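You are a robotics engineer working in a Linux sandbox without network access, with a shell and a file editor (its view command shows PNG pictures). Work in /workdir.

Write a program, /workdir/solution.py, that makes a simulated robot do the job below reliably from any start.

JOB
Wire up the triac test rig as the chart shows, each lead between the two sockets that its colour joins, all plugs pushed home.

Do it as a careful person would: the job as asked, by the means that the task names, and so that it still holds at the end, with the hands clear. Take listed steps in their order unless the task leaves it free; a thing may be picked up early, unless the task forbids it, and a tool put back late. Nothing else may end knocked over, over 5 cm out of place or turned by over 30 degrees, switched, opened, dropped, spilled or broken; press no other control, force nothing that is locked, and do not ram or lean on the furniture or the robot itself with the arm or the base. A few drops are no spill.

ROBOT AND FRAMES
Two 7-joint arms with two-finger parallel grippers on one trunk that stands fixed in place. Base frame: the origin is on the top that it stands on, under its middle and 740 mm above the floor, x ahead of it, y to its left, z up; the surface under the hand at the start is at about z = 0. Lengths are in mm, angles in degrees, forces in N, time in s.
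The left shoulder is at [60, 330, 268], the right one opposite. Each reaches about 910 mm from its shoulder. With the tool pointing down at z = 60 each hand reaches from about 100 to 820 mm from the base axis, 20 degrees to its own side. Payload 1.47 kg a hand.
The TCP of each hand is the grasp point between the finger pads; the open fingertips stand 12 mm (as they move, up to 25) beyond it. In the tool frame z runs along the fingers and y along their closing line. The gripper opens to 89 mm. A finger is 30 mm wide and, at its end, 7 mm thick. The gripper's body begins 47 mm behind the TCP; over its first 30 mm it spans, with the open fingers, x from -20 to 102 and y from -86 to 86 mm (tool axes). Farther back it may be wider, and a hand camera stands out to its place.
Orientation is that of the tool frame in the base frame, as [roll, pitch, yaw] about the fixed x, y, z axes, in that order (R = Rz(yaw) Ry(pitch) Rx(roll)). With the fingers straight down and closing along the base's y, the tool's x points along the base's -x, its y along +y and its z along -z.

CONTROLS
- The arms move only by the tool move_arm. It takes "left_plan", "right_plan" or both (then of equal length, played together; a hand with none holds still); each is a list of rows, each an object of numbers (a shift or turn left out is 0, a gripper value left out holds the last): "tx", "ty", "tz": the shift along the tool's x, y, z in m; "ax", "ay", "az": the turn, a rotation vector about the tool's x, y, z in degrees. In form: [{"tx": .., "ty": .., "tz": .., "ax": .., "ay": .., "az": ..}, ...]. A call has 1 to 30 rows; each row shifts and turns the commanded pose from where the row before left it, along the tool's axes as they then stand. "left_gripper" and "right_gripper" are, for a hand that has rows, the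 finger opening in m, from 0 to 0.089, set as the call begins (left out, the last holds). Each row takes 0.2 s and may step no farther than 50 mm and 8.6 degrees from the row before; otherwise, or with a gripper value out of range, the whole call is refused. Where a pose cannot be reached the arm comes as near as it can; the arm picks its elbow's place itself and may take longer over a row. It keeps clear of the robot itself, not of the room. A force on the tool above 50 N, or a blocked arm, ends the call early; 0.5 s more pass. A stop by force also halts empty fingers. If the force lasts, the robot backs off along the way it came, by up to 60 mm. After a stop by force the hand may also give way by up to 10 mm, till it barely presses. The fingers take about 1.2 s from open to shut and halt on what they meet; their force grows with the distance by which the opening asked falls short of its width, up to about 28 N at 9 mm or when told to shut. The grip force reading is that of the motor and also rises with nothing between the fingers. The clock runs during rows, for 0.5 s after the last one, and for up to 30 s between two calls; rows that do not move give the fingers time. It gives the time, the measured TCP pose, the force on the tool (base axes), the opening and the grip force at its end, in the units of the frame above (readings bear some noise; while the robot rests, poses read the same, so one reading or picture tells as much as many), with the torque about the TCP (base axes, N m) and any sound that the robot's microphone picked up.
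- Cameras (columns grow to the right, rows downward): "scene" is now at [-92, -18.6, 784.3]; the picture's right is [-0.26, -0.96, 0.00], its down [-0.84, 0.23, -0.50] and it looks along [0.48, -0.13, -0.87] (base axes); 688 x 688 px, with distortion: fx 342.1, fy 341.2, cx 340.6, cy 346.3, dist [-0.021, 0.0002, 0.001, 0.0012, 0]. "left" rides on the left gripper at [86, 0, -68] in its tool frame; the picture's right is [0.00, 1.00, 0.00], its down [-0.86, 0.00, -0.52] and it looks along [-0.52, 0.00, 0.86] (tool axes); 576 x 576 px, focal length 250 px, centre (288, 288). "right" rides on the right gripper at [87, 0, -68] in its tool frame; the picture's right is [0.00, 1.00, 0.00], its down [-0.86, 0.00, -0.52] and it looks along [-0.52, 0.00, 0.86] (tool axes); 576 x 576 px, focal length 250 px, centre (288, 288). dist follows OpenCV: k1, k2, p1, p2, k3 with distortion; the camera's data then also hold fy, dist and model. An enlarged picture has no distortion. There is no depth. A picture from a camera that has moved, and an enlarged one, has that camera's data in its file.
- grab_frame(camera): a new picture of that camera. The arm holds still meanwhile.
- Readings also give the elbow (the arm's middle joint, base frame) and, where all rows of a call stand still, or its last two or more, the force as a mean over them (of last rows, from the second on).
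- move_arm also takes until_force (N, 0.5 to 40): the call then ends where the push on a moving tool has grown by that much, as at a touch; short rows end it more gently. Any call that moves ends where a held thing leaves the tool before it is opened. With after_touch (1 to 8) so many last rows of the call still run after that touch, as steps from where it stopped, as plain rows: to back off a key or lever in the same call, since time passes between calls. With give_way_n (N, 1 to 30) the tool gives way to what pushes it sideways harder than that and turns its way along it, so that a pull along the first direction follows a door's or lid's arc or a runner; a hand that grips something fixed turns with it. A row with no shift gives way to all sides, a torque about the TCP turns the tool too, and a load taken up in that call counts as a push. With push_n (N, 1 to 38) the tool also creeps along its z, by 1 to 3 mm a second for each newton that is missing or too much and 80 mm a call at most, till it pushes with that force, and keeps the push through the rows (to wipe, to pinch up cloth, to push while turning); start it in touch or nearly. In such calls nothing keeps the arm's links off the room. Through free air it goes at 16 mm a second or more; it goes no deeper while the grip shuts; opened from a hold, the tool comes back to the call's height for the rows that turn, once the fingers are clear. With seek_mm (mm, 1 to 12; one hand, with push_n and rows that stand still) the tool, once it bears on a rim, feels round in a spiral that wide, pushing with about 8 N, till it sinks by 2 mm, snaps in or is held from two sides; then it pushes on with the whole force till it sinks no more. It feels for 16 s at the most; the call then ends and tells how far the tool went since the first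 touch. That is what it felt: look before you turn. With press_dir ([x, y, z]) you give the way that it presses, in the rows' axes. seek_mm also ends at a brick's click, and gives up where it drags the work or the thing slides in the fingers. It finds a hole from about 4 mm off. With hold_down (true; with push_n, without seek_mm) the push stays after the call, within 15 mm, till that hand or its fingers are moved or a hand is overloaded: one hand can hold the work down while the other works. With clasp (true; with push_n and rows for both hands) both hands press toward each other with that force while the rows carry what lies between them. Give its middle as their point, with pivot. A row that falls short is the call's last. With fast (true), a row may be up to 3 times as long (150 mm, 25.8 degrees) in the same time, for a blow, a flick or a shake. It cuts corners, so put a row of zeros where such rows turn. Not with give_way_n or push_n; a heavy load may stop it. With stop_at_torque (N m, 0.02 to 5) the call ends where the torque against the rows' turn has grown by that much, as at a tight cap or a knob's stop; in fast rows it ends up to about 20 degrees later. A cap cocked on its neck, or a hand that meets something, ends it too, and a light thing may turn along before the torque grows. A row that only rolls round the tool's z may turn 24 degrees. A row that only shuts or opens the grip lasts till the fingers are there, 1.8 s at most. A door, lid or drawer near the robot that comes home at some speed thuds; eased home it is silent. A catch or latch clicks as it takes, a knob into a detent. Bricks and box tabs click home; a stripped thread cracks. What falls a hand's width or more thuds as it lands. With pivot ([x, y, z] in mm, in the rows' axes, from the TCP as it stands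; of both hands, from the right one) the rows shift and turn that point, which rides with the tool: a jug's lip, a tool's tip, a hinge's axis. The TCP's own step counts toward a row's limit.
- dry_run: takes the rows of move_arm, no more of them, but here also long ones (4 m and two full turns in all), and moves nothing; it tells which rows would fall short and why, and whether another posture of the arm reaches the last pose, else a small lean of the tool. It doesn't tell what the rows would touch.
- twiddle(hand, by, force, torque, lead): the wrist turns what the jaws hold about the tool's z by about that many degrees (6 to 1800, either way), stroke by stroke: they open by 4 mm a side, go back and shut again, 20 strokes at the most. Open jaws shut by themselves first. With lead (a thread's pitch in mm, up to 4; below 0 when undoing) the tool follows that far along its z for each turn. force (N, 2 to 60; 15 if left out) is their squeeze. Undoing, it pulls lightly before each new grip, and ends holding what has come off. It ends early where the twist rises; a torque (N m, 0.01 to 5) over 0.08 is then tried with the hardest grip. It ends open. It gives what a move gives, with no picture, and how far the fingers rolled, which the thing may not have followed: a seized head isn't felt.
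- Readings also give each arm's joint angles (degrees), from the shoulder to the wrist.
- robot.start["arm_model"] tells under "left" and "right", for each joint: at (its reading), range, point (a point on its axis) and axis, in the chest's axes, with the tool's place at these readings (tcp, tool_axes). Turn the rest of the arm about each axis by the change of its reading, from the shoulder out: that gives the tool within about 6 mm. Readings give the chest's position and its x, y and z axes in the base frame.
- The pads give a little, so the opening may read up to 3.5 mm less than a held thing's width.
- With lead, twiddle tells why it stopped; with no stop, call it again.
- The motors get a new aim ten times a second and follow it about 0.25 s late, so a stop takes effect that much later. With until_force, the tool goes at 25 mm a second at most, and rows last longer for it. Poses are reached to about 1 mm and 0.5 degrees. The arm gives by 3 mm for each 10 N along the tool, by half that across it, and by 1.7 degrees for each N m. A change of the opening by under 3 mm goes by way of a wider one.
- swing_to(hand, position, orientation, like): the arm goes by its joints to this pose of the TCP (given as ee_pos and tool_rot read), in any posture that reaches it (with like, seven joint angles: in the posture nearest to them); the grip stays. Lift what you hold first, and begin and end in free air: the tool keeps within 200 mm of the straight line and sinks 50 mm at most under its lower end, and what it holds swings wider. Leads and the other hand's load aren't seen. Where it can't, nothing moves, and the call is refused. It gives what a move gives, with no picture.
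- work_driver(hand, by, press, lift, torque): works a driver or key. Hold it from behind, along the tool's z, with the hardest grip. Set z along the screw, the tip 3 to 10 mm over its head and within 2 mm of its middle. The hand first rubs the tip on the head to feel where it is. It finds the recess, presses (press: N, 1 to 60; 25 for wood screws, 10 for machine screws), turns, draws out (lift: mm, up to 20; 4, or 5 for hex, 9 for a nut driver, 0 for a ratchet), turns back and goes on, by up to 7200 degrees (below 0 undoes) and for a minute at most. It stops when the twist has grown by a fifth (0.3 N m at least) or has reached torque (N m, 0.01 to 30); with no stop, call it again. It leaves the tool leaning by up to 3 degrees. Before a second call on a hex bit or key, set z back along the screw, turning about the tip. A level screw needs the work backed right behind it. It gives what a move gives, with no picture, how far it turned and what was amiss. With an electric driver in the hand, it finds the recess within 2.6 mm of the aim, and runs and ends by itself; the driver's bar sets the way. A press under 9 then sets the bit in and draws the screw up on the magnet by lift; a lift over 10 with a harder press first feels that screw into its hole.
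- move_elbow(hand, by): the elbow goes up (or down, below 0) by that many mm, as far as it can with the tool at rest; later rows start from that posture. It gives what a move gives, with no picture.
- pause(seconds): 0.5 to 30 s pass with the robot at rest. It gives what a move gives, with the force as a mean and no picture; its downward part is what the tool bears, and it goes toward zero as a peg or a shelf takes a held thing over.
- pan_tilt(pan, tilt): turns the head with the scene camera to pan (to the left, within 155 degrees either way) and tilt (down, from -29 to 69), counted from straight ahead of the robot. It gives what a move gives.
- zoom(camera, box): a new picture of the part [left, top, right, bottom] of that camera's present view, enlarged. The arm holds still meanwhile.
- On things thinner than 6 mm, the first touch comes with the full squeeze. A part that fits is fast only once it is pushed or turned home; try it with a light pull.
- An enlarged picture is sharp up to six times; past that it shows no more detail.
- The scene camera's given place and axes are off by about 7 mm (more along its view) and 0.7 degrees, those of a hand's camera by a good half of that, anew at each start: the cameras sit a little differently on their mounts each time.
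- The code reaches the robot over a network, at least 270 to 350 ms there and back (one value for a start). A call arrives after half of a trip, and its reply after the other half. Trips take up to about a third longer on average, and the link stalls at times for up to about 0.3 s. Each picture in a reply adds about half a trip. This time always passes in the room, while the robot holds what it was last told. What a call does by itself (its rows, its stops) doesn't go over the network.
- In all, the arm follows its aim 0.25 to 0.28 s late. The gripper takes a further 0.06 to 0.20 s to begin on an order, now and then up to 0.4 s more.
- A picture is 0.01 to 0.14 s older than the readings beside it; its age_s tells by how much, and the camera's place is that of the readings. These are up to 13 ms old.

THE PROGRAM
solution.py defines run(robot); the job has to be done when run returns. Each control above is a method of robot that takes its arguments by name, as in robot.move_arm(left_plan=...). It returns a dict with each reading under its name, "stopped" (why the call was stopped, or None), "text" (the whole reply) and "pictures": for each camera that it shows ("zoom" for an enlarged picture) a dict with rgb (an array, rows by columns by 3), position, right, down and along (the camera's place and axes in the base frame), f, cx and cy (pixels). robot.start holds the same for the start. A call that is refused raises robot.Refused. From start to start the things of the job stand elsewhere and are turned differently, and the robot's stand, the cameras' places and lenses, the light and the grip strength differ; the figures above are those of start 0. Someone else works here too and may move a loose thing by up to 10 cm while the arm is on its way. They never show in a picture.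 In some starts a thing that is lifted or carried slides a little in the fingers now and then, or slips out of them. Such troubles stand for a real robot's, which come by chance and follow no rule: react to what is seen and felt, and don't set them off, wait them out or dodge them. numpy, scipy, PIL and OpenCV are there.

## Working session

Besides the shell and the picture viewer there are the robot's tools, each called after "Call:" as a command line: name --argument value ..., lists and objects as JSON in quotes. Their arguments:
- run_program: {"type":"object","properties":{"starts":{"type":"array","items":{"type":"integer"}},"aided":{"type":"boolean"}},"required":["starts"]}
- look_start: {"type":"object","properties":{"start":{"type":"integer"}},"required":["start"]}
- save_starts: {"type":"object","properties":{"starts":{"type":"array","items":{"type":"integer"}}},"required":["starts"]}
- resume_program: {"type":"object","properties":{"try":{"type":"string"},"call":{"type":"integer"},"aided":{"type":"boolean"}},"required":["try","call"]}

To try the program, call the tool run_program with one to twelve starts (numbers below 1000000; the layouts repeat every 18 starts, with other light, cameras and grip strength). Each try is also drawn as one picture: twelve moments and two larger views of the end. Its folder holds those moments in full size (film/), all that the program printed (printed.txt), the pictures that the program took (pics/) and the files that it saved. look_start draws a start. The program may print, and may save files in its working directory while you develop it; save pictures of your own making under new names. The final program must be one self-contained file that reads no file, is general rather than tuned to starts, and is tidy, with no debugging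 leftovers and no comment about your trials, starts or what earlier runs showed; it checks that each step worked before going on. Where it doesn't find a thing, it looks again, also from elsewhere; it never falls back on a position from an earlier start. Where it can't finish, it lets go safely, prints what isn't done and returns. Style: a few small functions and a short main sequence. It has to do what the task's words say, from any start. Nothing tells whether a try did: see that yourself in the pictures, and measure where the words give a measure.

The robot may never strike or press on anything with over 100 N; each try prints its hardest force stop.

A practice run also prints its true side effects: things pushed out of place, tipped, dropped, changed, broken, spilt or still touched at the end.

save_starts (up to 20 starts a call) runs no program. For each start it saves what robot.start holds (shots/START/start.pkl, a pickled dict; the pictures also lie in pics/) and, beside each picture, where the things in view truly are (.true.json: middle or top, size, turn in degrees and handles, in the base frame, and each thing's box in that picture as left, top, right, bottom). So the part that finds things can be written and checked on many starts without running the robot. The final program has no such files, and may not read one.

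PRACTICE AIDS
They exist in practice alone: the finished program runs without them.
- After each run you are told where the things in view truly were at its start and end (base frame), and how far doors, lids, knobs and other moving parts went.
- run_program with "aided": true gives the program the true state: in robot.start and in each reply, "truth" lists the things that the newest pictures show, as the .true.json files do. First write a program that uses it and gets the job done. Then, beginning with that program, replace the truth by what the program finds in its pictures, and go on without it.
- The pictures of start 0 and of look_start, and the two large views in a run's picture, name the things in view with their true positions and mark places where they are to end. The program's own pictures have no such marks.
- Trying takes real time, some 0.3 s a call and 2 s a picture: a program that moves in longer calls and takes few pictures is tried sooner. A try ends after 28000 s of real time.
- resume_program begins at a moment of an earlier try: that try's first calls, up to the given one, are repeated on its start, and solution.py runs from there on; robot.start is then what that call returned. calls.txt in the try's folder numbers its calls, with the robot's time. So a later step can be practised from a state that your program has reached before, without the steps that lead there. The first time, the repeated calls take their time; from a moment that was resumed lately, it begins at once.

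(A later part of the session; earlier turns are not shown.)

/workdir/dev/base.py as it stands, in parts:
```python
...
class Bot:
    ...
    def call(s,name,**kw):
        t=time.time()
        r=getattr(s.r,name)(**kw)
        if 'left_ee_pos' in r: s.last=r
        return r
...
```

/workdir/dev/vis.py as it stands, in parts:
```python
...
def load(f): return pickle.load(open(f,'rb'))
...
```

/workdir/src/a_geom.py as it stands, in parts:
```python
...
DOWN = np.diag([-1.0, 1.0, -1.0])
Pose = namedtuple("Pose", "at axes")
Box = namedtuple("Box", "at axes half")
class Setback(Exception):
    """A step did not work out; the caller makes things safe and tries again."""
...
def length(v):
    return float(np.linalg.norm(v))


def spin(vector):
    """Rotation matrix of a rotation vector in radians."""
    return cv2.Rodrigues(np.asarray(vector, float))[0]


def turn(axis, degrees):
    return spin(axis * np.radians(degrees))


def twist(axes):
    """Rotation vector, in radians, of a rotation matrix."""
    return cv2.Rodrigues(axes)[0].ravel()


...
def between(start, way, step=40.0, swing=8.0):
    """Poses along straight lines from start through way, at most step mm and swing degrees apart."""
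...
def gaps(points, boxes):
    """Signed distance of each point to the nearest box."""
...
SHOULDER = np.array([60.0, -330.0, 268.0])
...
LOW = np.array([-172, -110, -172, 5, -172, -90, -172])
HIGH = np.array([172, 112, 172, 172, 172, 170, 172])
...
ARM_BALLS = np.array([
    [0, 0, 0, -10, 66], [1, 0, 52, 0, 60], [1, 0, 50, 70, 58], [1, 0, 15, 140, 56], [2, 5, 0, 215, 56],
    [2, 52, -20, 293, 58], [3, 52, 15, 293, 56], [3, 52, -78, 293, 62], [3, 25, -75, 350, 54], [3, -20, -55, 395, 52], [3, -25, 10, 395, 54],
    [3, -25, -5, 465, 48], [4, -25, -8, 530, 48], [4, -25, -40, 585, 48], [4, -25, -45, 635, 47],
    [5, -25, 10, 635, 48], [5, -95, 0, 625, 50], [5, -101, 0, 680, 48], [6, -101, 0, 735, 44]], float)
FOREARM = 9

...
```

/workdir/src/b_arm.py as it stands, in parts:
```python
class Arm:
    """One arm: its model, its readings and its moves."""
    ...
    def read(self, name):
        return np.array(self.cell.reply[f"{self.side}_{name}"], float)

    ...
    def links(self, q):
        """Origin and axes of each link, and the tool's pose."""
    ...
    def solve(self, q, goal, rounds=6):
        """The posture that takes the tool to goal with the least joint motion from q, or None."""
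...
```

View /tmp/a.png

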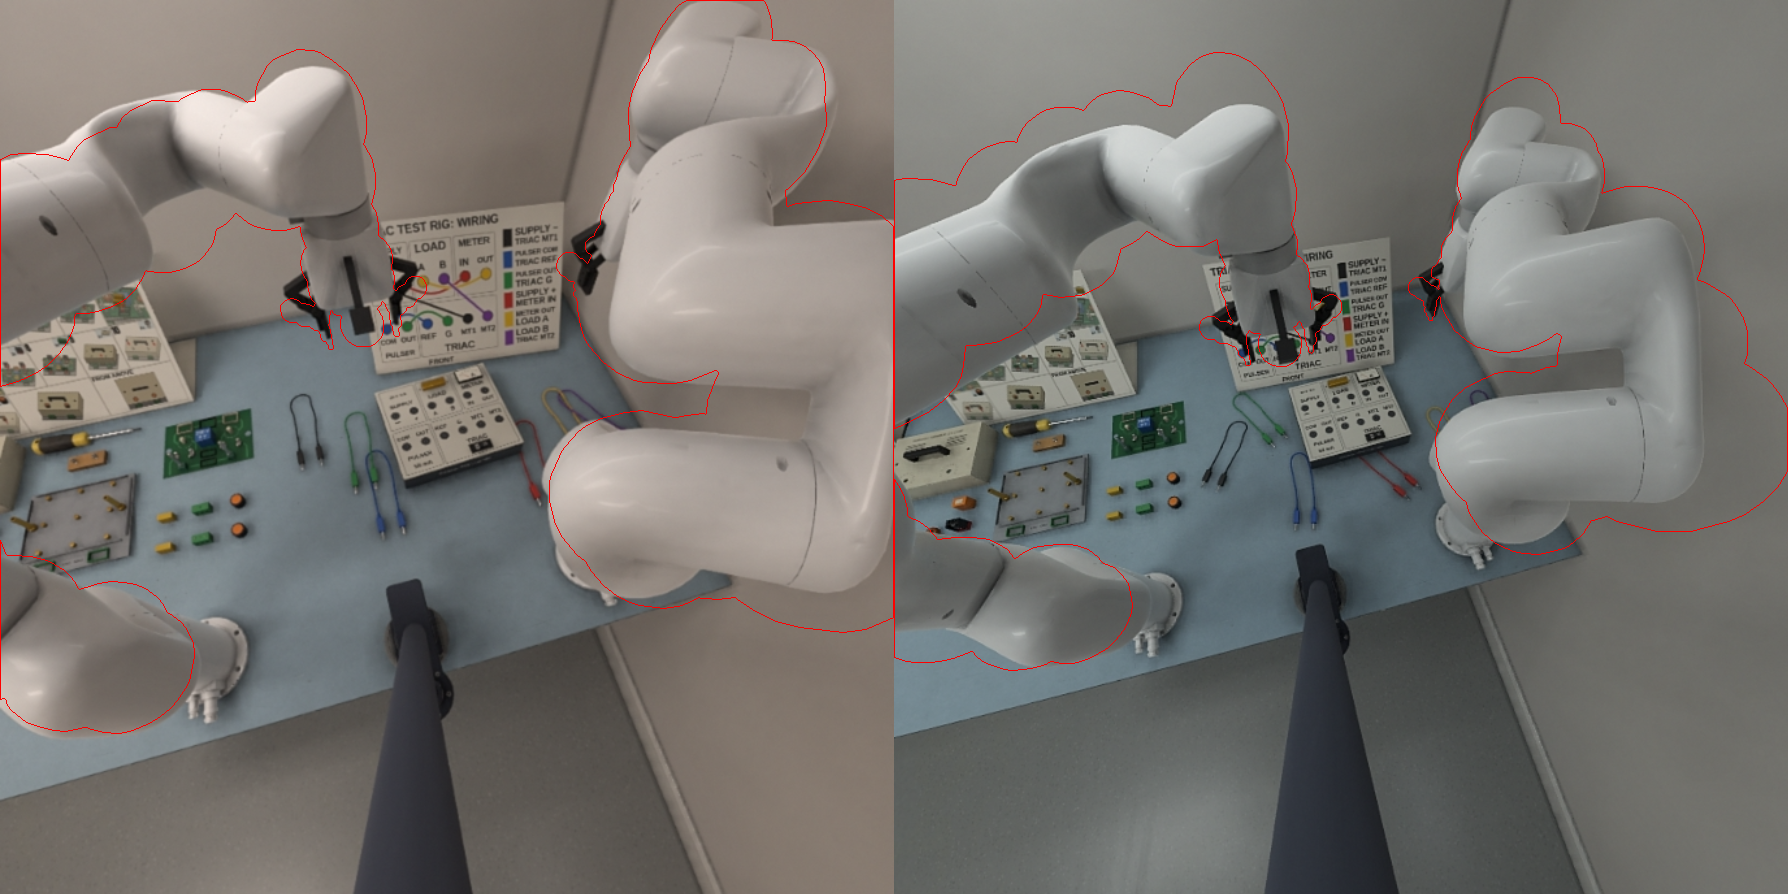

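```bash
cd /workdir
sed -i 's/^FOREARM = 9/FOREARM = 12/' src/a_geom.py
cat >> src/b_arm.py <<'E'

    def room(self, postures, opening=OPEN):
        """The least spare room of arm and hand in these postures; below zero they come too near something."""
        if any(q is None or (q < LOW).any() or (q > HIGH).any() for q in postures):
            return -1e3
        balls = np.array([self.balls(q, opening) for q in postures])
        other = self.cell.other(self)
        bodies = np.r_[other.balls(other.joints, OPEN), COLUMN * np.r_[other.mirror, 1]]
        own = np.concatenate([balls[:, :5], np.tile(COLUMN * np.r_[self.mirror, 1], (len(balls), 1, 1))], 1)
        spare = gaps(balls[..., :3], self.cell.obstacles()) - balls[..., 3]
        return min(spare[:, :len(ARM_BALLS)].min() - 8, apart(balls, bodies[None]) - 20,
                   apart(balls[:, FOREARM:], own) - 15, 25 if spare.min() > 0 else spare.min())

    def follow(self, q, way):
        """The postures that the arm will pass through from q along way; None where it falls short."""
        postures = []
        for goal in between(self.links(q)[1], way, 25, 10):
            q = self.solve(q, goal)
            postures.append(q)
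            if q is None:
                break
        return postures

    def postures(self, goal):
        """Postures that reach goal with room to spare, the most comfortable first."""
        reach = (goal.at - 250 * goal.axes[:, 2]) * self.mirror - SHOULDER
        found = []
        for swivel in (0, -25, 25, -50, 50, -75, 75):
            q = np.array([np.degrees(np.arctan2(reach[1], reach[0])) + swivel, length(reach[:2]) / 8 - 50,
                          -swivel, 105, 0, 70, 0])
            rest = self.links(q)[1].axes.T @ goal.axes
            q[6] = self.mirror[1] * np.degrees(np.arctan2(rest[1, 0] - rest[0, 1], rest[0, 0] + rest[1, 1]))
            q = self.solve(q, goal, 30)
            if q is not None:
                q = (q + 180) % 360 - 180
                room = self.room([q])
                if room > 0:
                    found.append((abs(q[2]) + abs(q[4]) / 2 + 3 * max(abs(q[6]) - 150, 0) - 4 * room, q))
        return [q for _, q in sorted(found, key=lambda item: item[0])]

    def can_swing(self, start, goal):
        return self.room(np.linspace(start, goal, 14)[1:]) > min(0, self.room([start]) - 1)

    def swing(self, postures):
        """Go by the joints to the first of the postures that can be reached, if need be by way of rest."""
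        for vias, q in product(([], [REST[self.side]]), postures):
            stops = [self.joints] + vias + [q]
            if all(self.can_swing(a, b) for a, b in zip(stops, stops[1:])) and all(map(self.swing_to, stops[1:])):
                return
        raise Setback(f"the {self.side} arm finds no way")

    def swing_to(self, q):
        if np.abs(q - self.joints).max() < 2:
            return True
        goal = self.links(q)[1]
        angles = Rotation.from_matrix(goal.axes).as_euler("xyz", True)
        try:
            self.cell.call("swing_to", hand=self.side, position=goal.at.tolist(), orientation=angles.tolist(),
                           like=np.asarray(q, float).tolist())
        except Setback:
            return False
        return True

    def rest(self):
        self.swing([REST[self.side]])

    def play(self, rows, **options):
        """Run rows; a stop that was not asked for is a setback."""
        for k in range(0, len(rows), 30):
            reply = self.cell.call("move_arm", **{f"{self.side}_plan": rows[k:k + 30]}, **options)
            if reply["stopped"]:
                break
        return reply

    def move(self, *way, step=40.0, **options):
        """Move the tool along straight lines, easing into the last pose."""
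        here, rows = self.pose, []
        poses = between(here, way, step)
        poses[-1:] = between(([here] + poses)[-2], poses[-1:], step / 2.5, 4)
        for pose in poses:
            row = np.r_[(pose.at - here.at) @ here.axes / 1000, np.degrees(twist(here.axes.T @ pose.axes))]
            rows.append(dict(zip(("tx", "ty", "tz", "ax", "ay", "az"), row.tolist())))
            here = pose
        return self.play(rows + [{}], **options)

    def grip(self, opening):
        self.play([{}], **{f"{self.side}_gripper": opening / 1000})
E
cat >> src/a_geom.py <<'E'


def apart(balls, others):
    """Least gap between two sets of balls, posture by posture."""
    d = np.linalg.norm(balls[:, :, None, :3] - others[:, None, :, :3], axis=-1)
    return (d - balls[:, :, None, 3] - others[:, None, :, 3]).min()


COLUMN = np.array([(60, -330, z, 62) for z in (20, 80, 140, 200)], float)
POLE = [Box(np.array([-70.0, 0, 430]), turn(Y, -10.5), np.array([22, 22, 360])),
        Box(np.array([0.0, 0, 65]), np.eye(3), np.array([52, 40, 70]))]
CAMERA = np.array([86.0, 0, -68])
OPEN = 26.0
REST = {"left": np.array([5.0, -15, 0, 85, 0, 110, -140]), "right": np.array([-50.0, -25, 55, 70, 15, 95, 150])}
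E
cat > dev/t_rest.py <<'E'
import sys,time; sys.path.insert(0,'dev')
from vis import proj,load
exec(open('src/a_geom.py').read()+open('src/b_arm.py').read())
np.set_printoptions(precision=0,suppress=True,linewidth=150)
class C:
    wall=-485
    def other(s,a): return s.left if a is s.right else s.right
    def obstacles(s): return POLE+[Box(np.array([0,s.wall-500,0.]),np.eye(3),np.array([2000,500,2000])),Box(np.array([0,0,-500.]),np.eye(3),np.array([2000,2000,500])),Box(np.array([1240,0,0.]),np.eye(3),np.array([500,2000,2000]))]
c=C(); c.left=Arm(c,'left'); c.right=Arm(c,'right')
for s in range(18):
    c.reply=load(f'shots/{s}/start.pkl')
    print(s,[ (round(a.room([a.joints])),round(a.balls(a.joints,89)[:,1].min()),(a.balls(a.joints,89)@[0,1,0,-1]).min().round()) for a in(c.left,c.right)])
for a in(c.left,c.right):
    q=REST[a.side]; t=a.links(q)[1]; B=a.balls(q,26); print(t.at,t.axes.round(2).tolist(),a.room([q]),(B@[0,1,0,-1]).min(),(B@[0,1,0,1]).max()); 
print(B[:20])
for y in(-200,-300,-400,-440):
  for x in (150,250,350):
   for yaw in(0,60,120):
    t0=time.time(); P=c.right.postures(Pose(np.array([x,y,30.]),turn(Z,yaw)@DOWN)); print(x,y,yaw,len(P),P[0] if P else '',c.right.room(P[:1]) if P else '',round(time.time()-t0,2))
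E
python dev/t_rest.py
```

```text
0 [(25, -112, np.float64(-127.0)), (25, -473, np.float64(-488.0))]
1 [(25, -47, np.float64(-62.0)), (25, -457, np.float64(-472.0))]
2 [(25, -31, np.float64(-46.0)), (-18, -433, np.float64(-495.0))]
3 [(25, -47, np.float64(-62.0)), (25, -447, np.float64(-462.0))]
4 [(25, -91, np.float64(-106.0)), (-17, -519, np.float64(-534.0))]
5 [(25, -113, np.float64(-128.0)), (25, -446, np.float64(-461.0))]
6 [(25, -19, np.float64(-34.0)), (25, -393, np.float64(-408.0))]
7 [(25, 10, np.float64(-5.0)), (25, -387, np.float64(-402.0))]
8 [(25, -4, np.float64(-19.0)), (25, -354, np.float64(-396.0))]
9 [(25, -107, np.float64(-122.0)), (-72, -573, np.float64(-588.0))]
10 [(25, -31, np.float64(-46.0)), (25, -438, np.float64(-453.0))]
11 [(25, -38, np.float64(-53.0)), (-18, -433, np.float64(-495.0))]
12 [(25, 13, np.float64(-2.0)), (-15, -430, np.float64(-492.0))]
13 [(25, -21, np.float64(-36.0)), (25, -439, np.float64(-454.0))]
14 [(25, -59, np.float64(-74.0)), (25, -348, np.float64(-396.0))]
15 [(25, -119, np.float64(-134.0)), (-90, -591, np.float64(-606.0))]
16 [(25, 8, np.float64(-7.0)), (25, -378, np.float64(-396.0))]
17 [(25, -37, np.float64(-52.0)), (25, -397, np.float64(-412.0))]
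[405. 300. 508.] [[-0.82, -0.57, -0.0], [-0.57, 0.82, 0.0], [0.0, 0.0, -1.0]] 25 218.19787569922926 471.90769373358023
[ 447. -119.  609.] [[-0.65, -0.59, 0.48], [-0.69, 0.73, -0.03], [-0.33, -0.35, -0.88]] 25 -396.0 -62.62588764354959
[[  60. -330.  258.   66.]
 [ 100. -297.  268.   60.]
 [  79. -275.  331.   58.]
 [  33. -275.  395.   56.]
 [   6. -260.  464.   56.]
 [  31. -247.  553.   58.]
 [  30. -214.  541.   56.]
 [  34. -301.  574.   62.]
 [  64. -278.  624.   54.]
 [  73. -237.  676.   52.]
 [  68. -175.  657.   54.]
 [ 125. -173.  700.   48.]
 [ 179. -161.  734.   48.]
 [ 230. -180.  768.   48.]
 [ 271. -173.  796.   47.]
 [ 261. -119.  789.   48.]
 [ 318. -113.  832.   50.]
 [ 350. -113.  786.   48.]
 [ 376. -114.  738.   44.]
 [ 349. -178.  651.   25.]]
150 -200 0 0   0.03
150 -200 60 0   0.03
150 -200 120 0   0.03
250 -200 0 0   0.03
250 -200 60 0   0.03
250 -200 120 0   0.03
350 -200 0 6 [  24.   -3.   -0.  160.    0.   23. -156.] 25 0.05
350 -200 60 6 [ 24.  -3.   0. 160.   0.  23. 144.] 25 0.05
350 -200 120 6 [ 24.  -3.   0. 160.   0.  23.  84.] 25 0.05
150 -300 0 0   0.13
150 -300 60 0   0.13
150 -300 120 0   0.13
250 -300 0 0   0.03
250 -300 60 0   0.03
250 -300 120 0   0.03
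350 -300 0 1 [-44. -12.  56. 164.  24.  24. 169.] 25 0.03
350 -300 60 4 [-18.  -8.  26. 165.   9.  22. 120.] 25 0.04
350 -300 120 4 [-18.  -8.  26. 165.   9.  22.  60.] 25 0.04
150 -400 0 0   0.13
150 -400 60 0   0.13
150 -400 120 0   0.13
250 -400 0 0   0.03
250 -400 60 0   0.03
250 -400 120 0   0.03
350 -400 0 4 [-67. -10.  58. 163.  22.  24. 151.] 25 0.04
350 -400 60 0   0.05
350 -400 120 0   0.05
150 -440 0 0   0.03
150 -440 60 0   0.03
150 -440 120 0   0.03
250 -440 0 0   0.03
250 -440 60 0   0.03
250 -440 120 0   0.03
350 -440 0 0   0.04
350 -440 60 0   0.05
350 -440 120 0   0.05
```

```bash
cd /workdir; cat > dev/t_rest2.py <<'E'
exec(open('dev/t_rest.py').read().split('for s in range(18)')[0])
c.reply=load('shots/0/start.pkl')
a=c.right
for q in ([-50,-25,35,75,15,95,150],[-45,-25,35,80,15,100,150],[-40,-25,30,90,12,100,150],[-45,-30,30,90,15,110,150],[-35,-20,25,80,10,110,150],[-45,-30,35,100,18,110,160]):
    q=np.array(q,float); t=a.links(q)[1]; B=a.balls(q,26); print(q,t.at,t.axes[:,2].round(2).tolist(),t.axes[:,0].round(2).tolist(),round(gaps(B[:,:3],POLE).min()),(B@[0,1,0,-1]).min().round(),(B[8:]@[0,1,0,1]).max().round(),(B[12:]@[0,0,1,-1]).min().round(),(B@[1,0,0,1]).max().round())
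a=c.left
for q in ([0,-15,0,95,0,100,-150],[5,-25,0,100,0,105,-150],[10,-20,0,105,0,95,-150]):
    q=np.array(q,float); t=a.links(q)[1]; B=a.balls(q,26); print(q,t.at,t.axes[:,2].round(2).tolist(),t.axes[:,0].round(2).tolist(),(B[8:]@[0,1,0,-1]).min().round(),(B[12:]@[0,0,1,-1]).min().round(),(B@[1,0,0,1]).max().round())
E
python dev/t_rest2.py
cat > src/c_view.py <<'E'


# ---------------------------------------------------------------- pictures

class View:
    """A picture with its camera; fix is the camera's error, as a shift and a turn in its own axes."""

    def __init__(self, picture, fix=np.zeros(6), on_hand=True):
        self.picture, self.on_hand = picture, on_hand
        self.f, self.middle = picture["f"], np.array([picture["cx"], picture["cy"]]) - 0.5
        self.correct(fix)

    def correct(self, fix):
        axes = np.array([self.picture[k] for k in ("right", "down", "along")], float).T
        self.at, self.axes = self.picture["position"] + axes @ fix[:3], axes @ spin(np.radians(fix[3:]))

    def slopes(self, points):
        d = (points - self.at) @ self.axes
        return d[..., :2] / np.maximum(d[..., 2:], 1.0)

    def sees(self, points):
        """Whether the points are in the picture and clear of the hand's own fingers."""
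        slopes = self.slopes(points)
        pixels = slopes * self.f + self.middle
        inside = ((pixels > 1) & (pixels < self.picture["rgb"].shape[0] - 2)).all(-1)
        return inside & (slopes[..., 1] < 0.06) if self.on_hand else inside

    def sample(self, image, points):
        """The image's values at points given as rows by columns by 3."""
        pixels = (self.slopes(points) * self.f + self.middle).astype(np.float32)
        return cv2.remap(image, pixels, None, cv2.INTER_LINEAR, borderMode=cv2.BORDER_REPLICATE)

    def colours(self, points):
        return self.sample(self.picture["rgb"], points).astype(np.float32)


def sheet(middle, up, left, half, pitch):
    """Points over a flat patch, laid out like a picture of it."""
    rows, columns = (np.arange(h, -h, -pitch) for h in half)
    return middle + rows[:, None, None] * up + columns[None, :, None] * left


def disc(diameter):
    n = int(diameter) | 1
    return cv2.getStructuringElement(cv2.MORPH_ELLIPSE, (n, n))


def round_marks(view, points, diameter):
    """The middles of the round dark or coloured marks on a pale flat patch."""
    pitch = length(points[0, 1] - points[0, 0])
    size = diameter / pitch
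    grey = cv2.GaussianBlur(view.colours(points).min(-1), (0, 0), 0.6 / pitch)
    paper = cv2.morphologyEx(grey, cv2.MORPH_CLOSE, np.ones((int(size * 1.7) | 1,) * 2, np.uint8))
    ink = ndimage.binary_fill_holes(grey < 0.62 * paper) if diameter < 20 else grey < 0.62 * paper
    ink = cv2.morphologyEx((ink & view.sees(points)).astype(np.uint8), cv2.MORPH_OPEN, disc(size * 0.6))
    _, _, stats, middles = cv2.connectedComponentsWithStats(ink)
    good = (np.abs(np.log(stats[:, 2:4] / size)) < 0.35).all(1)
    down, across = points[1, 0] - points[0, 0], points[0, 1] - points[0, 0]
    return points[0, 0] + middles[good, 1:] * down + middles[good, :1] * across


def two_rows(marks, up, left, pitch):
    """The twelve marks that stand like the sockets, the back row first and from the left; or None."""
    terms = np.array([(1, row, column) for row in (0, 1) for column in range(6)], float)
    best, least = None, 0.08 * pitch
    for first, last in product(marks, marks):
        step = (last - first) / 5
        if not (0.8 < length(step) / pitch < 1.25 and -step @ left > 0.7 * length(step)):
            continue
        back = np.cross(np.cross(up, left), step)
        chosen = terms @ [first, -1.95 * back, step]
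        for _ in range(2):
            found = marks[np.linalg.norm(chosen[:, None] - marks, axis=-1).argmin(1)]
            chosen = terms @ np.linalg.lstsq(terms, found, rcond=None)[0]
        miss = np.linalg.norm(chosen - found, axis=1).max()
        if miss < least and 1.6 < length(found[6] - found[0]) / length(step) < 2.3:
            best, least = found, miss
    return best
E
cat > dev/t_grid.py <<'E'
import sys,time; sys.path.insert(0,'dev')
from vis import load
exec(open('src/a_geom.py').read()+open('src/b_arm.py').read()+open('src/c_view.py').read())
np.set_printoptions(precision=1,suppress=True,linewidth=150)
ims=[]
for s in range(18):
    st=load(f'shots/{s}/start.pkl'); v=View(st['pictures']['right'])
    P=sheet(np.array([350,-450,0.]),X,Y,(300,300),2.0)
    c=v.colours(P); ims.append(np.where(v.sees(P)[...,None],c,c*.5)[...,::-1].astype(np.uint8))
cv2.imwrite('/tmp/a.png',np.vstack([np.hstack(ims[i*6:i*6+6]) for i in range(3)]))
E
python dev/t_grid.py
```

```text
[-50. -25.  35.  75.  15.  95. 150.] [ 454. -289.  631.] [0.49, -0.1, -0.87] [-0.82, -0.39, -0.41] 232 -396.0 -165.0 598.0 483.0
[-45. -25.  35.  80.  15. 100. 150.] [ 437. -264.  581.] [0.34, -0.05, -0.94] [-0.85, -0.43, -0.29] 232 -396.0 -168.0 550.0 464.0
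[-40. -25.  30.  90.  12. 100. 150.] [ 426. -298.  522.] [0.19, -0.05, -0.98] [-0.91, -0.38, -0.16] 236 -396.0 -185.0 492.0 466.0
[-45. -30.  30.  90.  15. 110. 150.] [ 375. -293.  522.] [0.09, -0.04, -0.99] [-0.95, -0.31, -0.08] 213 -396.0 -163.0 494.0 425.0
[-35. -20.  25.  80.  10. 110. 150.] [ 402. -310.  554.] [0.14, -0.01, -0.99] [-0.91, -0.4, -0.12] 263 -418.0 -210.0 525.0 447.0
[-45. -30.  35. 100.  18. 110. 160.] [ 369. -264.  449.] [-0.09, 0.03, -1.0] [-0.98, -0.19, 0.08] 209 -396.0 -158.0 421.0 439.0
[   0.  -15.    0.   95.    0.  100. -150.] [435. 330. 454.] [-0.0, 0.0, -1.0] [-0.87, -0.5, 0.0] 260.0 428.0 490.0
[   5.  -25.    0.  100.    0.  105. -150.] [369. 303. 472.] [-0.0, 0.0, -1.0] [-0.91, -0.42, 0.0] 240.0 446.0 426.0
[  10.  -20.    0.  105.    0.   95. -150.] [414. 268. 422.] [-0.0, 0.0, -1.0] [-0.94, -0.34, 0.0] 205.0 396.0 473.0
```

View /tmp/a.png

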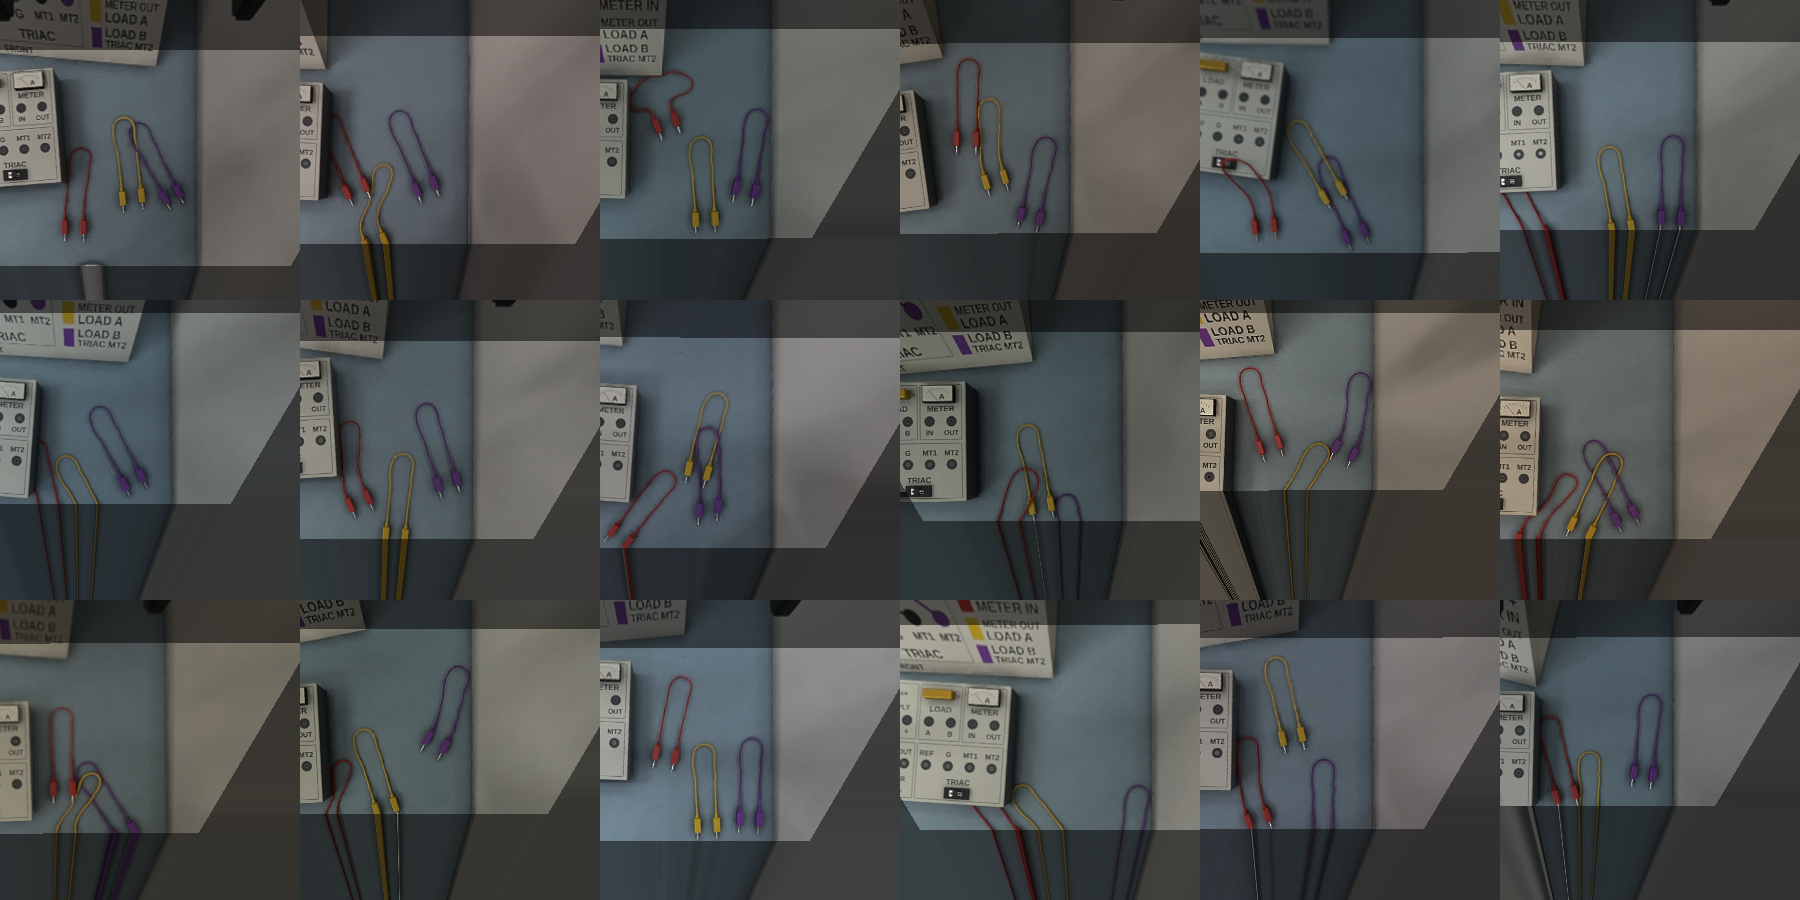

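```bash
cd /workdir; python - <<'E'
s=open('src/a_geom.py').read()
s=s[:s.index('REST = ')]+'REST = {"left": np.array([5.0, -25, 0, 100, 0, 105, -150]), "right": np.array([-45.0, -22, 32, 55, 12, 115, 150])}\n'
open('src/a_geom.py','w').write(s)
s=open('src/b_arm.py').read()
s+='''
    def snap(self, spot=None, half=0.0):
        """A picture from the hand's camera, enlarged to half mm round a spot if one is given."""
        if spot is None:
            return View(self.cell.call("grab_frame", camera=self.side)["pictures"][self.side], self.camera_fix)
        at, axes = self.pose
        eye = dict(zip(("right", "down", "along"), CAMERA_AXES @ axes.T), position=at + axes @ CAMERA,
                   f=250.0, cx=288, cy=288)
        return View(self.cell.zoom(self.side, View(eye, self.camera_fix), 576, spot, half), self.camera_fix)

    def look_from(self, spot, distance, yaws=(0, 30, 60), leans=(0, 15, 30)):
        """Take the camera to a place from which it looks down at the spot."""
        for lean, yaw in product(leans, yaws):
            try:
                return self.swing(self.postures(looking(spot, distance, yaw, lean)))
            except Setback:
                continue
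        raise Setback(f"the {self.side} hand cannot look there")


def looking(spot, distance, yaw, lean):
    """The tool's pose that has the spot in the middle of the camera's free view."""
    axes = turn(Z, yaw) @ turn(Y, lean) @ DOWN
    return Pose(spot - distance * axes[:, 2] - axes @ CAMERA, axes)
'''
open('src/b_arm.py','w').write(s)
s=open('src/a_geom.py').read()
s=s.replace('OPEN = 26.0','CAMERA_AXES = np.array([[0, 1, 0], [-0.857, 0, -0.516], [-0.516, 0, 0.857]])\nOPEN = 26.0')
open('src/a_geom.py','w').write(s)
E
cat > src/d_cell.py <<'E'


# ---------------------------------------------------------------- the work place

PANEL = 48.0
SOCKETS = np.array([(u, v, 0.0) for u in (35, -40) for v in (95, 57, 19, -19, -57, -95)])
CHART_LEAN = 30.0


class Cell:
    """The robot and all that it has learnt about its work place."""

    def __init__(self, robot):
        self.robot, self.reply = robot, robot.start
        self.left, self.right = Arm(self, "left"), Arm(self, "right")
        self.head = robot.start["pictures"]["scene"]
        self.head_fix = np.zeros(6)
        self.wall, self.rig, self.chart = -1e3, None, None
        self.things, self.plugged = [], {}

    def other(self, arm):
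        return self.right if arm is self.left else self.left

    def call(self, name, **arguments):
        try:
            self.reply = {**self.reply, **getattr(self.robot, name)(**arguments)}
        except self.robot.Refused as why:
            raise Setback(f"{name} was refused: {why}") from why
        return self.reply

    def zoom(self, camera, view, size, spot, half):
        middle = view.slopes(spot) * view.f + view.middle
        reach = np.clip(half * view.f / ((spot - view.at) @ view.axes[:, 2]), size / 12, size / 2)
        middle = np.clip(middle, reach, size - reach)
        box = np.rint(np.r_[middle - reach, middle + reach]).astype(int).tolist()
        return self.call("zoom", camera=camera, box=box)["pictures"]["zoom"]

    def head_view(self, spot, half):
        size = self.head["rgb"].shape[0]
        return View(self.zoom("scene", View(self.head), size, spot, half), self.head_fix, on_hand=False)

    def on_rig(self, points):
        return self.rig.at + np.asarray(points, float) @ self.rig.axes.T

    def socket(self, number):
        return self.on_rig(SOCKETS[number])

    def obstacles(self):
        big = np.full(3, 2000.0)
        boxes = [Box(at, np.eye(3), big) for at in (-2000 * Z, (self.wall - 2000) * Y, 2720 * X)] + POLE + self.things
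        if self.rig:
            parts = [((0, 0, -24), (106, 121, 24)), ((90, 0, 0), (16, 121, 13)), ((-82, -38, 0), (14, 24, 13))]
            parts += [(SOCKETS[number] + 18 * Z, (6.5, 6.5, 19)) for number in self.plugged]
            boxes += [Box(self.on_rig(at), self.rig.axes, np.array(half)) for at, half in parts]
        return boxes + [self.chart] * bool(self.chart)


def find_wall(view):
    """Where the table ends at the wall on the right: the sharpest step from bluish to pale."""
    points = sheet(np.array([350.0, -600, 0]), X, Y, (250, 230), 2.0)
    colours = view.colours(points) + 4
    blueness = np.ma.array(np.log(colours[..., 2] / colours[..., 0]), mask=~view.sees(points))
    profile = np.ma.median(blueness, 0)
    steps = np.ma.convolve(profile, np.repeat([-1.0, 1.0], 8), "same")
    return points[0, 10 + steps[10:-10].argmax(), 1]


def see_sockets(view, middle, half, pitch):
    points = sheet(middle, X, Y, half, pitch)
    return two_rows(round_marks(view, points, 17.5), X, Y, 38.0)


def rig_pose(sockets):
    left = (SOCKETS[:, 1] @ sockets) * [1, 1, 0]
    axes = turn(Z, np.degrees(np.arctan2(-left[0], left[1])))
    return Pose(sockets.mean(0) - axes @ SOCKETS.mean(0), axes)


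def calibrate(sightings, rig, rig_known):
    """Fit a camera's error, and the rig's pose unless it is known, to (view, sockets seen) pairs."""
    seen = [view.slopes(sockets) for view, sockets in sightings]

    def moved(p):
        return Pose(rig.at + np.r_[p[6:8], 0], rig.axes @ turn(Z, p[8]))

    def misses(p):
        at, axes = moved(p)
        for view, _ in sightings:
            view.correct(p[:6])
        rays = [(view.slopes(at + SOCKETS @ axes.T) - s).ravel() / 0.001 for (view, _), s in zip(sightings, seen)]
        return np.concatenate(rays + [p[:6] / [5, 5, 12, 0.6, 0.6, 0.6], p[6:] / (0.001 if rig_known else 50)])

    fit = least_squares(misses, np.zeros(9))
    return fit.x[:6], moved(fit.x), float(np.sqrt(np.mean(misses(fit.x)[:-9] ** 2)))
E
cat > dev/survey.py <<'E'

import pickle
np.set_printoptions(precision=1,suppress=True,linewidth=150)
DATA={}
def keep(name,view,cell):
    DATA[name]=(view.picture,{k:v for k,v in cell.reply.items() if k not in('pictures','arm_model')})
    return view
def run(robot):
    cell=Cell(robot); L,R=cell.left,cell.right
    call=cell.call
    def logged(name,**kw):
        r=call(name,**kw)
        if name=='swing_to':
            a=L if kw['hand']=='left' else R
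            print(kw['hand'],'swing',r['time_s'],'dq',a.joints-kw['like'],'dp',a.pose.at-kw['position'],r['stopped'])
        return r
    cell.call=logged
    try:
        cell.wall=find_wall(View(robot.start['pictures']['right']))+10
        print('wall',cell.wall)
        cell.call('move_arm',left_plan=[{}],right_plan=[{}],left_gripper=OPEN/1000,right_gripper=OPEN/1000)
        L.rest(); R.rest()
        v=keep('head',cell.head_view(np.array([470.,-170,50]),320),cell)
        keep('head_all',View(cell.call('grab_frame',camera='scene')['pictures']['scene']),cell)
        s=see_sockets(v,np.array([380.,-160,PANEL]),(220,320),1.0)
        cell.rig=rig_pose(s); print('rig',cell.rig.at)
        cell.chart=Box(cell.rig.at*Y+[480+75+30*.866,0,130-15],turn(Y,30),np.array([30,260,170]))
        sight=[]
        for k,(d,yaw,lean) in enumerate([(330,0,0),(190,0,-10),(260,90,15)]):
            L.look_from(cell.rig.at,d,(yaw,yaw+20),(lean,lean+10)); L.play([{}])
            v=keep('cal%d'%k,L.snap(cell.rig.at,135),cell)
            s=see_sockets(v,cell.rig.at,(110,150),0.5)
            if s is not None: sight.append((v,s))
        L.camera_fix,cell.rig,rms=calibrate(sight,cell.rig,False); print(len(sight),L.camera_fix,cell.rig.at,rms)
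        for k,(spot,d,lean) in enumerate([((280,120,0),380,0),((280,120,0),300,25)]):
            spot=np.array(spot,float)
            L.look_from(spot,d,(0,30),(lean,)); L.play([{}])
            keep('left%d'%k,L.snap(),cell); keep('leftz%d'%k,L.snap(spot,190),cell)
        L.rest()
        R.look_from(cell.rig.at,200); R.play([{}])
        v=keep('calr',R.snap(cell.rig.at,135),cell)
        s=see_sockets(v,cell.rig.at,(110,150),0.5)
        R.camera_fix,_,rms=calibrate([(v,s)],cell.rig,True); print(R.camera_fix,rms)
        for k,(d,leans) in enumerate([(380,(0,10)),(300,(25,35))]):
            spot=np.array([280,cell.wall+150,0],float)
            R.look_from(spot,d,(0,-20,20,40),leans); R.play([{}])
            keep('right%d'%k,R.snap(),cell); keep('rightz%d'%k,R.snap(spot,170),cell)
    except Exception as e:
        import traceback; traceback.print_exc()
    pickle.dump(DATA,open('data.pkl','wb'))
E
cat > dev/t_wall.py <<'E'
exec(open('dev/t_grid.py').read().split('ims=[]')[0]+open('src/d_cell.py').read())
for s in range(18):
    st=load(f'shots/{s}/start.pkl'); print(s,find_wall(View(st['pictures']['right'])),end=' ')
    r=see_sockets(View(st['pictures']['scene'],on_hand=False),np.array([380.,-160,PANEL]),(220,320),1.0); print(r is not None and rig_pose(r).at)
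E
python dev/t_wall.py; cat src/[a-d]_*.py dev/survey.py > solution.py
```

```text
0 -544.0 [ 387.4 -158.1   48. ]
1 -486.0 [373.5 -93.9  48. ]
2 -492.0 [353.6 -88.3  48. ]
3 -488.0 [ 323.7 -103.2   48. ]
4 -596.0 [ 406.2 -194.4   48. ]
5 -542.0 [ 379.6 -163.3   48. ]
6 -494.0 [392.8 -99.8  48. ]
7 -496.0 [ 413.5 -115.5   48. ]
8 -494.0 [ 366.7 -112.6   48. ]
9 -596.0 [ 349.1 -190.5   48. ]
10 -496.0 [335.4 -95.6  48. ]
11 -496.0 [ 339.5 -112.6   48. ]
12 -484.0 [312.2 -98.4  48. ]
13 -492.0 [356.1 -95.1  48. ]
14 -496.0 [417.7 -91.1  48. ]
15 -654.0 [ 354.2 -252.3   48. ]
16 -496.0 [385.7 -89.6  48. ]
17 -496.0 [348.3 -93.5  48. ]
```

Call:
run_program --starts '[1,2]' --aided true

```text
start 1: the program ran to its end; ended at 54 s after 34 calls; force stops 0; side effects: none; picture: runs/011_start1/film.png
truly, at the start (base frame, mm): black lead middle [358.0, 200.0, 3.0]; black plug middle [270.0, 246.0, 6.0], turned -106.0 degrees; black plug middle [259.0, 209.0, 6.0], turned -106.0 degrees; blue lead middle [455.0, 103.0, 3.0]; blue plug middle [359.0, 115.0, 6.0], turned -86.0 degrees; blue plug middle [362.0, 77.0, 6.0], turned -86.0 degrees; green lead middle [244.0, -112.0, 3.0]; green plug middle [174.0, -42.0, 6.0], turned -124.0 degrees; green plug middle [152.0, -74.0, 6.0], turned -124.0 degrees; red lead middle [357.0, -234.0, 3.0]; red plug middle [260.0, -254.0, 6.0], turned -67.0 degrees; red plug middle [274.0, -289.0, 6.0], turned -67.0 degrees; yellow lead middle [253.0, -310.0, 3.0]; yellow plug middle [153.0, -292.0, 6.0], turned -69.0 degrees; yellow plug middle [167.0, -327.0, 6.0], turned -69.0 degrees; purple lead middle [363.0, -372.0, 3.0]
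truly, at the end (base frame, mm): black lead middle [358.0, 200.0, 3.0]; black plug middle [270.0, 246.0, 6.0], turned -106.0 degrees; black plug middle [259.0, 209.0, 6.0], turned -106.0 degrees; blue lead middle [455.0, 103.0, 3.0]; blue plug middle [359.0, 115.0, 6.0], turned -86.0 degrees; blue plug middle [362.0, 77.0, 6.0], turned -86.0 degrees; green lead middle [244.0, -112.0, 3.0]; green plug middle [174.0, -42.0, 6.0], turned -124.0 degrees; green plug middle [152.0, -74.0, 6.0], turned -124.0 degrees; red lead middle [357.0, -234.0, 3.0]; red plug middle [260.0, -254.0, 6.0], turned -67.0 degrees; red plug middle [274.0, -289.0, 6.0], turned -67.0 degrees; yellow lead middle [253.0, -310.0, 3.0]; yellow plug middle [153.0, -292.0, 6.0], turned -69.0 degrees; yellow plug middle [167.0, -327.0, 6.0], turned -69.0 degrees; purple lead middle [363.0, -372.0, 3.0]
wall -476.0
left swing 4.6 dq [ 0.4  0.  -0.2  0.  -0.1  0.   0. ] dp [ 0.1 -0.2  0.3] None
right swing 7.0 dq [-1.3 -0.4  0.1  0.1  0.9  0.1 -0.4] dp [-0.2 -0.3 -0.1] None
rig [374.  -93.6  48. ]
left swing 10.5 dq [-1.9  0.4  2.7 -0.3 -1.   0.1  0.8] dp [ 0.2 -1.7 -1.2] None
left swing 14.0 dq [-1.5  0.1  1.7  0.  -0.5 -0.2  0.5] dp [ 0.3 -0.5 -0.7] None
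left swing 18.7 dq [ 0.1  0.1 -0.2  0.   0.1 -0.  -0. ] dp [0.2 0.4 0. ] None
1 [ 0.1  0.8 -5.8  0.   0.1  0.1] [ 360.5 -100.2   48. ] 0.1681358088943297
left swing 23.4 dq [ 0.6  0.2 -0.6 -0.2 -0.1  0.2  0.2] dp [ 0.6 -0.2  0.5] None
left swing 27.2 dq [ 0.3  0.2 -0.3 -0.2  0.   0.2 -0.2] dp [ 0.5 -0.1 -0. ] None
left swing 31.2 dq [ 0.3 -0.3 -0.2  0.3 -0.1 -0.4  0. ] dp [-0.   0.6 -0.1] None
right swing 38.1 dq [-15.3   0.   15.3  -0.1   0.3  -0.1  -0. ] dp [-0.   0.3 -0.3] None
[-5.6  0.5 -4.3  0.2 -0.5 -0.3] 0.2799069758466793
right swing 47.0 dq [-0.   0.1  0.2 -0.1 -0.1 -0.1 -0.1] dp [ 0.4  0.3 -0.1] None
right swing 51.8 dq [-7.7  0.2  7.9 -0.1 -0.5  0.1  0.4] dp [ 0.1  0.6 -0.7] None

start 2: the program ran to its end; ended at 59 s after 35 calls; force stops 0; side effects: none; picture: runs/011_start2/film.png
truly, at the start (base frame, mm): black lead middle [271.0, 172.0, 3.0]; black plug middle [195.0, 177.0, 6.0], turned -115.0 degrees; black plug middle [179.0, 143.0, 6.0], turned -115.0 degrees; blue lead middle [399.0, 116.0, 3.0]; blue plug middle [314.0, 167.0, 6.0], turned -110.0 degrees; blue plug middle [301.0, 131.0, 6.0], turned -110.0 degrees; green lead middle [278.0, 39.0, 42.0]; green plug middle [198.0, 60.0, 6.0], turned -86.0 degrees; green plug middle [201.0, 22.0, 6.0], turned -86.0 degrees; red lead middle [463.0, -273.0, 3.0]; red plug middle [389.0, -268.0, 6.0], turned -70.0 degrees; red plug middle [403.0, -304.0, 6.0], turned -70.0 degrees; yellow lead middle [306.0, -356.0, 3.0]; yellow plug middle [207.0, -342.0, 6.0], turned -87.0 degrees; yellow plug middle [209.0, -380.0, 6.0], turned -87.0 degrees; purple lead middle [362.0, -457.0, 3.0]
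truly, at the end (base frame, mm): black lead middle [271.0, 172.0, 3.0]; black plug middle [195.0, 177.0, 6.0], turned -115.0 degrees; black plug middle [179.0, 143.0, 6.0], turned -115.0 degrees; blue lead middle [399.0, 116.0, 3.0]; blue plug middle [314.0, 167.0, 6.0], turned -110.0 degrees; blue plug middle [301.0, 131.0, 6.0], turned -110.0 degrees; green lead middle [278.0, 39.0, 42.0]; green plug middle [198.0, 60.0, 6.0], turned -86.0 degrees; green plug middle [201.0, 22.0, 6.0], turned -86.0 degrees; red lead middle [463.0, -273.0, 3.0]; red plug middle [389.0, -268.0, 6.0], turned -70.0 degrees; red plug middle [403.0, -304.0, 6.0], turned -70.0 degrees; yellow lead middle [306.0, -356.0, 3.0]; yellow plug middle [207.0, -342.0, 6.0], turned -87.0 degrees; yellow plug middle [209.0, -380.0, 6.0], turned -87.0 degrees; purple lead middle [362.0, -457.0, 3.0]
wall -482.0
left swing 3.8 dq [ 0.5  0.  -0.3  0.  -0.1  0.   0. ] dp [-0.3 -0.1  0.3] None
right swing 11.0 dq [-2.1 -1.   0.   0.6  1.5 -0.2 -1.3] dp [-0.2 -0.1 -0.4] None
rig [354.1 -88.1  48. ]
left swing 14.2 dq [-2.   0.2  2.8 -0.2 -1.1  0.3  0.8] dp [-1.1 -0.5 -0.3] None
left swing 17.6 dq [-1.9  0.1  2.  -0.1 -0.7  0.1  0.5] dp [ 0.3  0.  -0.2] None
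left swing 21.7 dq [-0.5 -0.1  0.4  0.1  0.6 -0.1 -0.3] dp [ 0.2 -0.   0.1] None
2 [ 0.2  1.6  1.3  0.2 -0.2 -0.3] [365.1 -90.8  48. ] 0.2979542135799334
left swing 26.2 dq [ 0.6 -0.1 -0.4  0.1 -0.3 -0.1  0.2] dp [0.2 0.1 0. ] None
left swing 30.1 dq [ 0.2 -0.1 -0.2  0.3  0.  -0.3 -0.2] dp [-0.  -0.  -0.5] None
left swing 34.0 dq [ 0.4 -0.3 -0.3  0.3 -0.1 -0.2  0.1] dp [-0.7  0.5 -0. ] None
right swing 40.9 dq [-7.5 -0.1  7.6  0.2 -0.2 -0.3  0.3] dp [ 0.1 -0.1 -0.4] None
[-2.9 -1.2  1.2  0.2  0.  -0.3] 0.25010156623633945
right swing 49.6 dq [-0.1 -0.1 -0.   0.1  0.2 -0.1 -0.1] dp [ 0.4  0.  -0.1] None
right swing 54.5 dq [-0.2  0.4  0.2 -0.5  0.1  0.3  0.1] dp [ 0.4 -0.6  0.5] None
right swing 57.1 dq [-1.1 -0.   1.   0.1 -0.   0.   0.3] dp [-0.7 -0.2 -0.9] None
```

```bash
cd /workdir; ls runs/011_start1 runs/011_start1/pics; cat > dev/lib.py <<'E'
import sys,time,glob,pickle; sys.path.insert(0,'/workdir/dev')
exec(''.join(open(f).read() for f in sorted(glob.glob('/workdir/src/*.py'))))
np.set_printoptions(precision=1,suppress=True,linewidth=170)
def load(f): return pickle.load(open(f,'rb'))
def tile(ims,cols,out='/tmp/a.png',size=None):
    ims=[np.clip(i,0,255).astype(np.uint8) for i in ims]; ims=[np.dstack([i]*3) if i.ndim==2 else i for i in ims]
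    if size: ims=[cv2.resize(i,None,fx=size/max(i.shape[:2]),fy=size/max(i.shape[:2]),interpolation=cv2.INTER_AREA) for i in ims]
    h=max(i.shape[0] for i in ims); w=max(i.shape[1] for i in ims)
    ims=[np.pad(i,((0,h-i.shape[0]),(0,w-i.shape[1]),(0,0))) for i in ims]
    while len(ims)%cols: ims.append(np.zeros_like(ims[0]))
    cv2.imwrite(out,np.vstack([np.hstack(ims[i:i+cols]) for i in range(0,len(ims),cols)])[...,::-1])
E
python - <<'E'
exec(open('/workdir/dev/lib.py').read())
D=load('runs/011_start1/data.pkl'); print(list(D))
tile([p['rgb'] for p,_ in D.values()],4,size=440)
E
```

```text
runs/011_start1:
calls.txt
data.pkl
film
film.png
pics
printed.txt
solution.py

runs/011_start1/pics:
000_left.json
000_left.png
000_right.json
000_right.png
000_scene.json
000_scene.png
005_zoom.json
005_zoom.png
006_scene.json
006_scene.png
009_zoom.json
009_zoom.png
013_zoom.json
013_zoom.png
017_zoom.json
017_zoom.png
020_left.json
020_left.png
021_zoom.json
021_zoom.png
025_left.json
025_left.png
026_zoom.json
026_zoom.png
032_zoom.json
032_zoom.png
036_right.json
036_right.png
037_zoom.json
037_zoom.png
041_right.json
041_right.png
042_zoom.json
042_zoom.png
['head', 'head_all', 'cal0', 'cal1', 'cal2', 'left0', 'leftz0', 'left1', 'leftz1', 'calr', 'right0', 'rightz0', 'right1', 'rightz1']
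```

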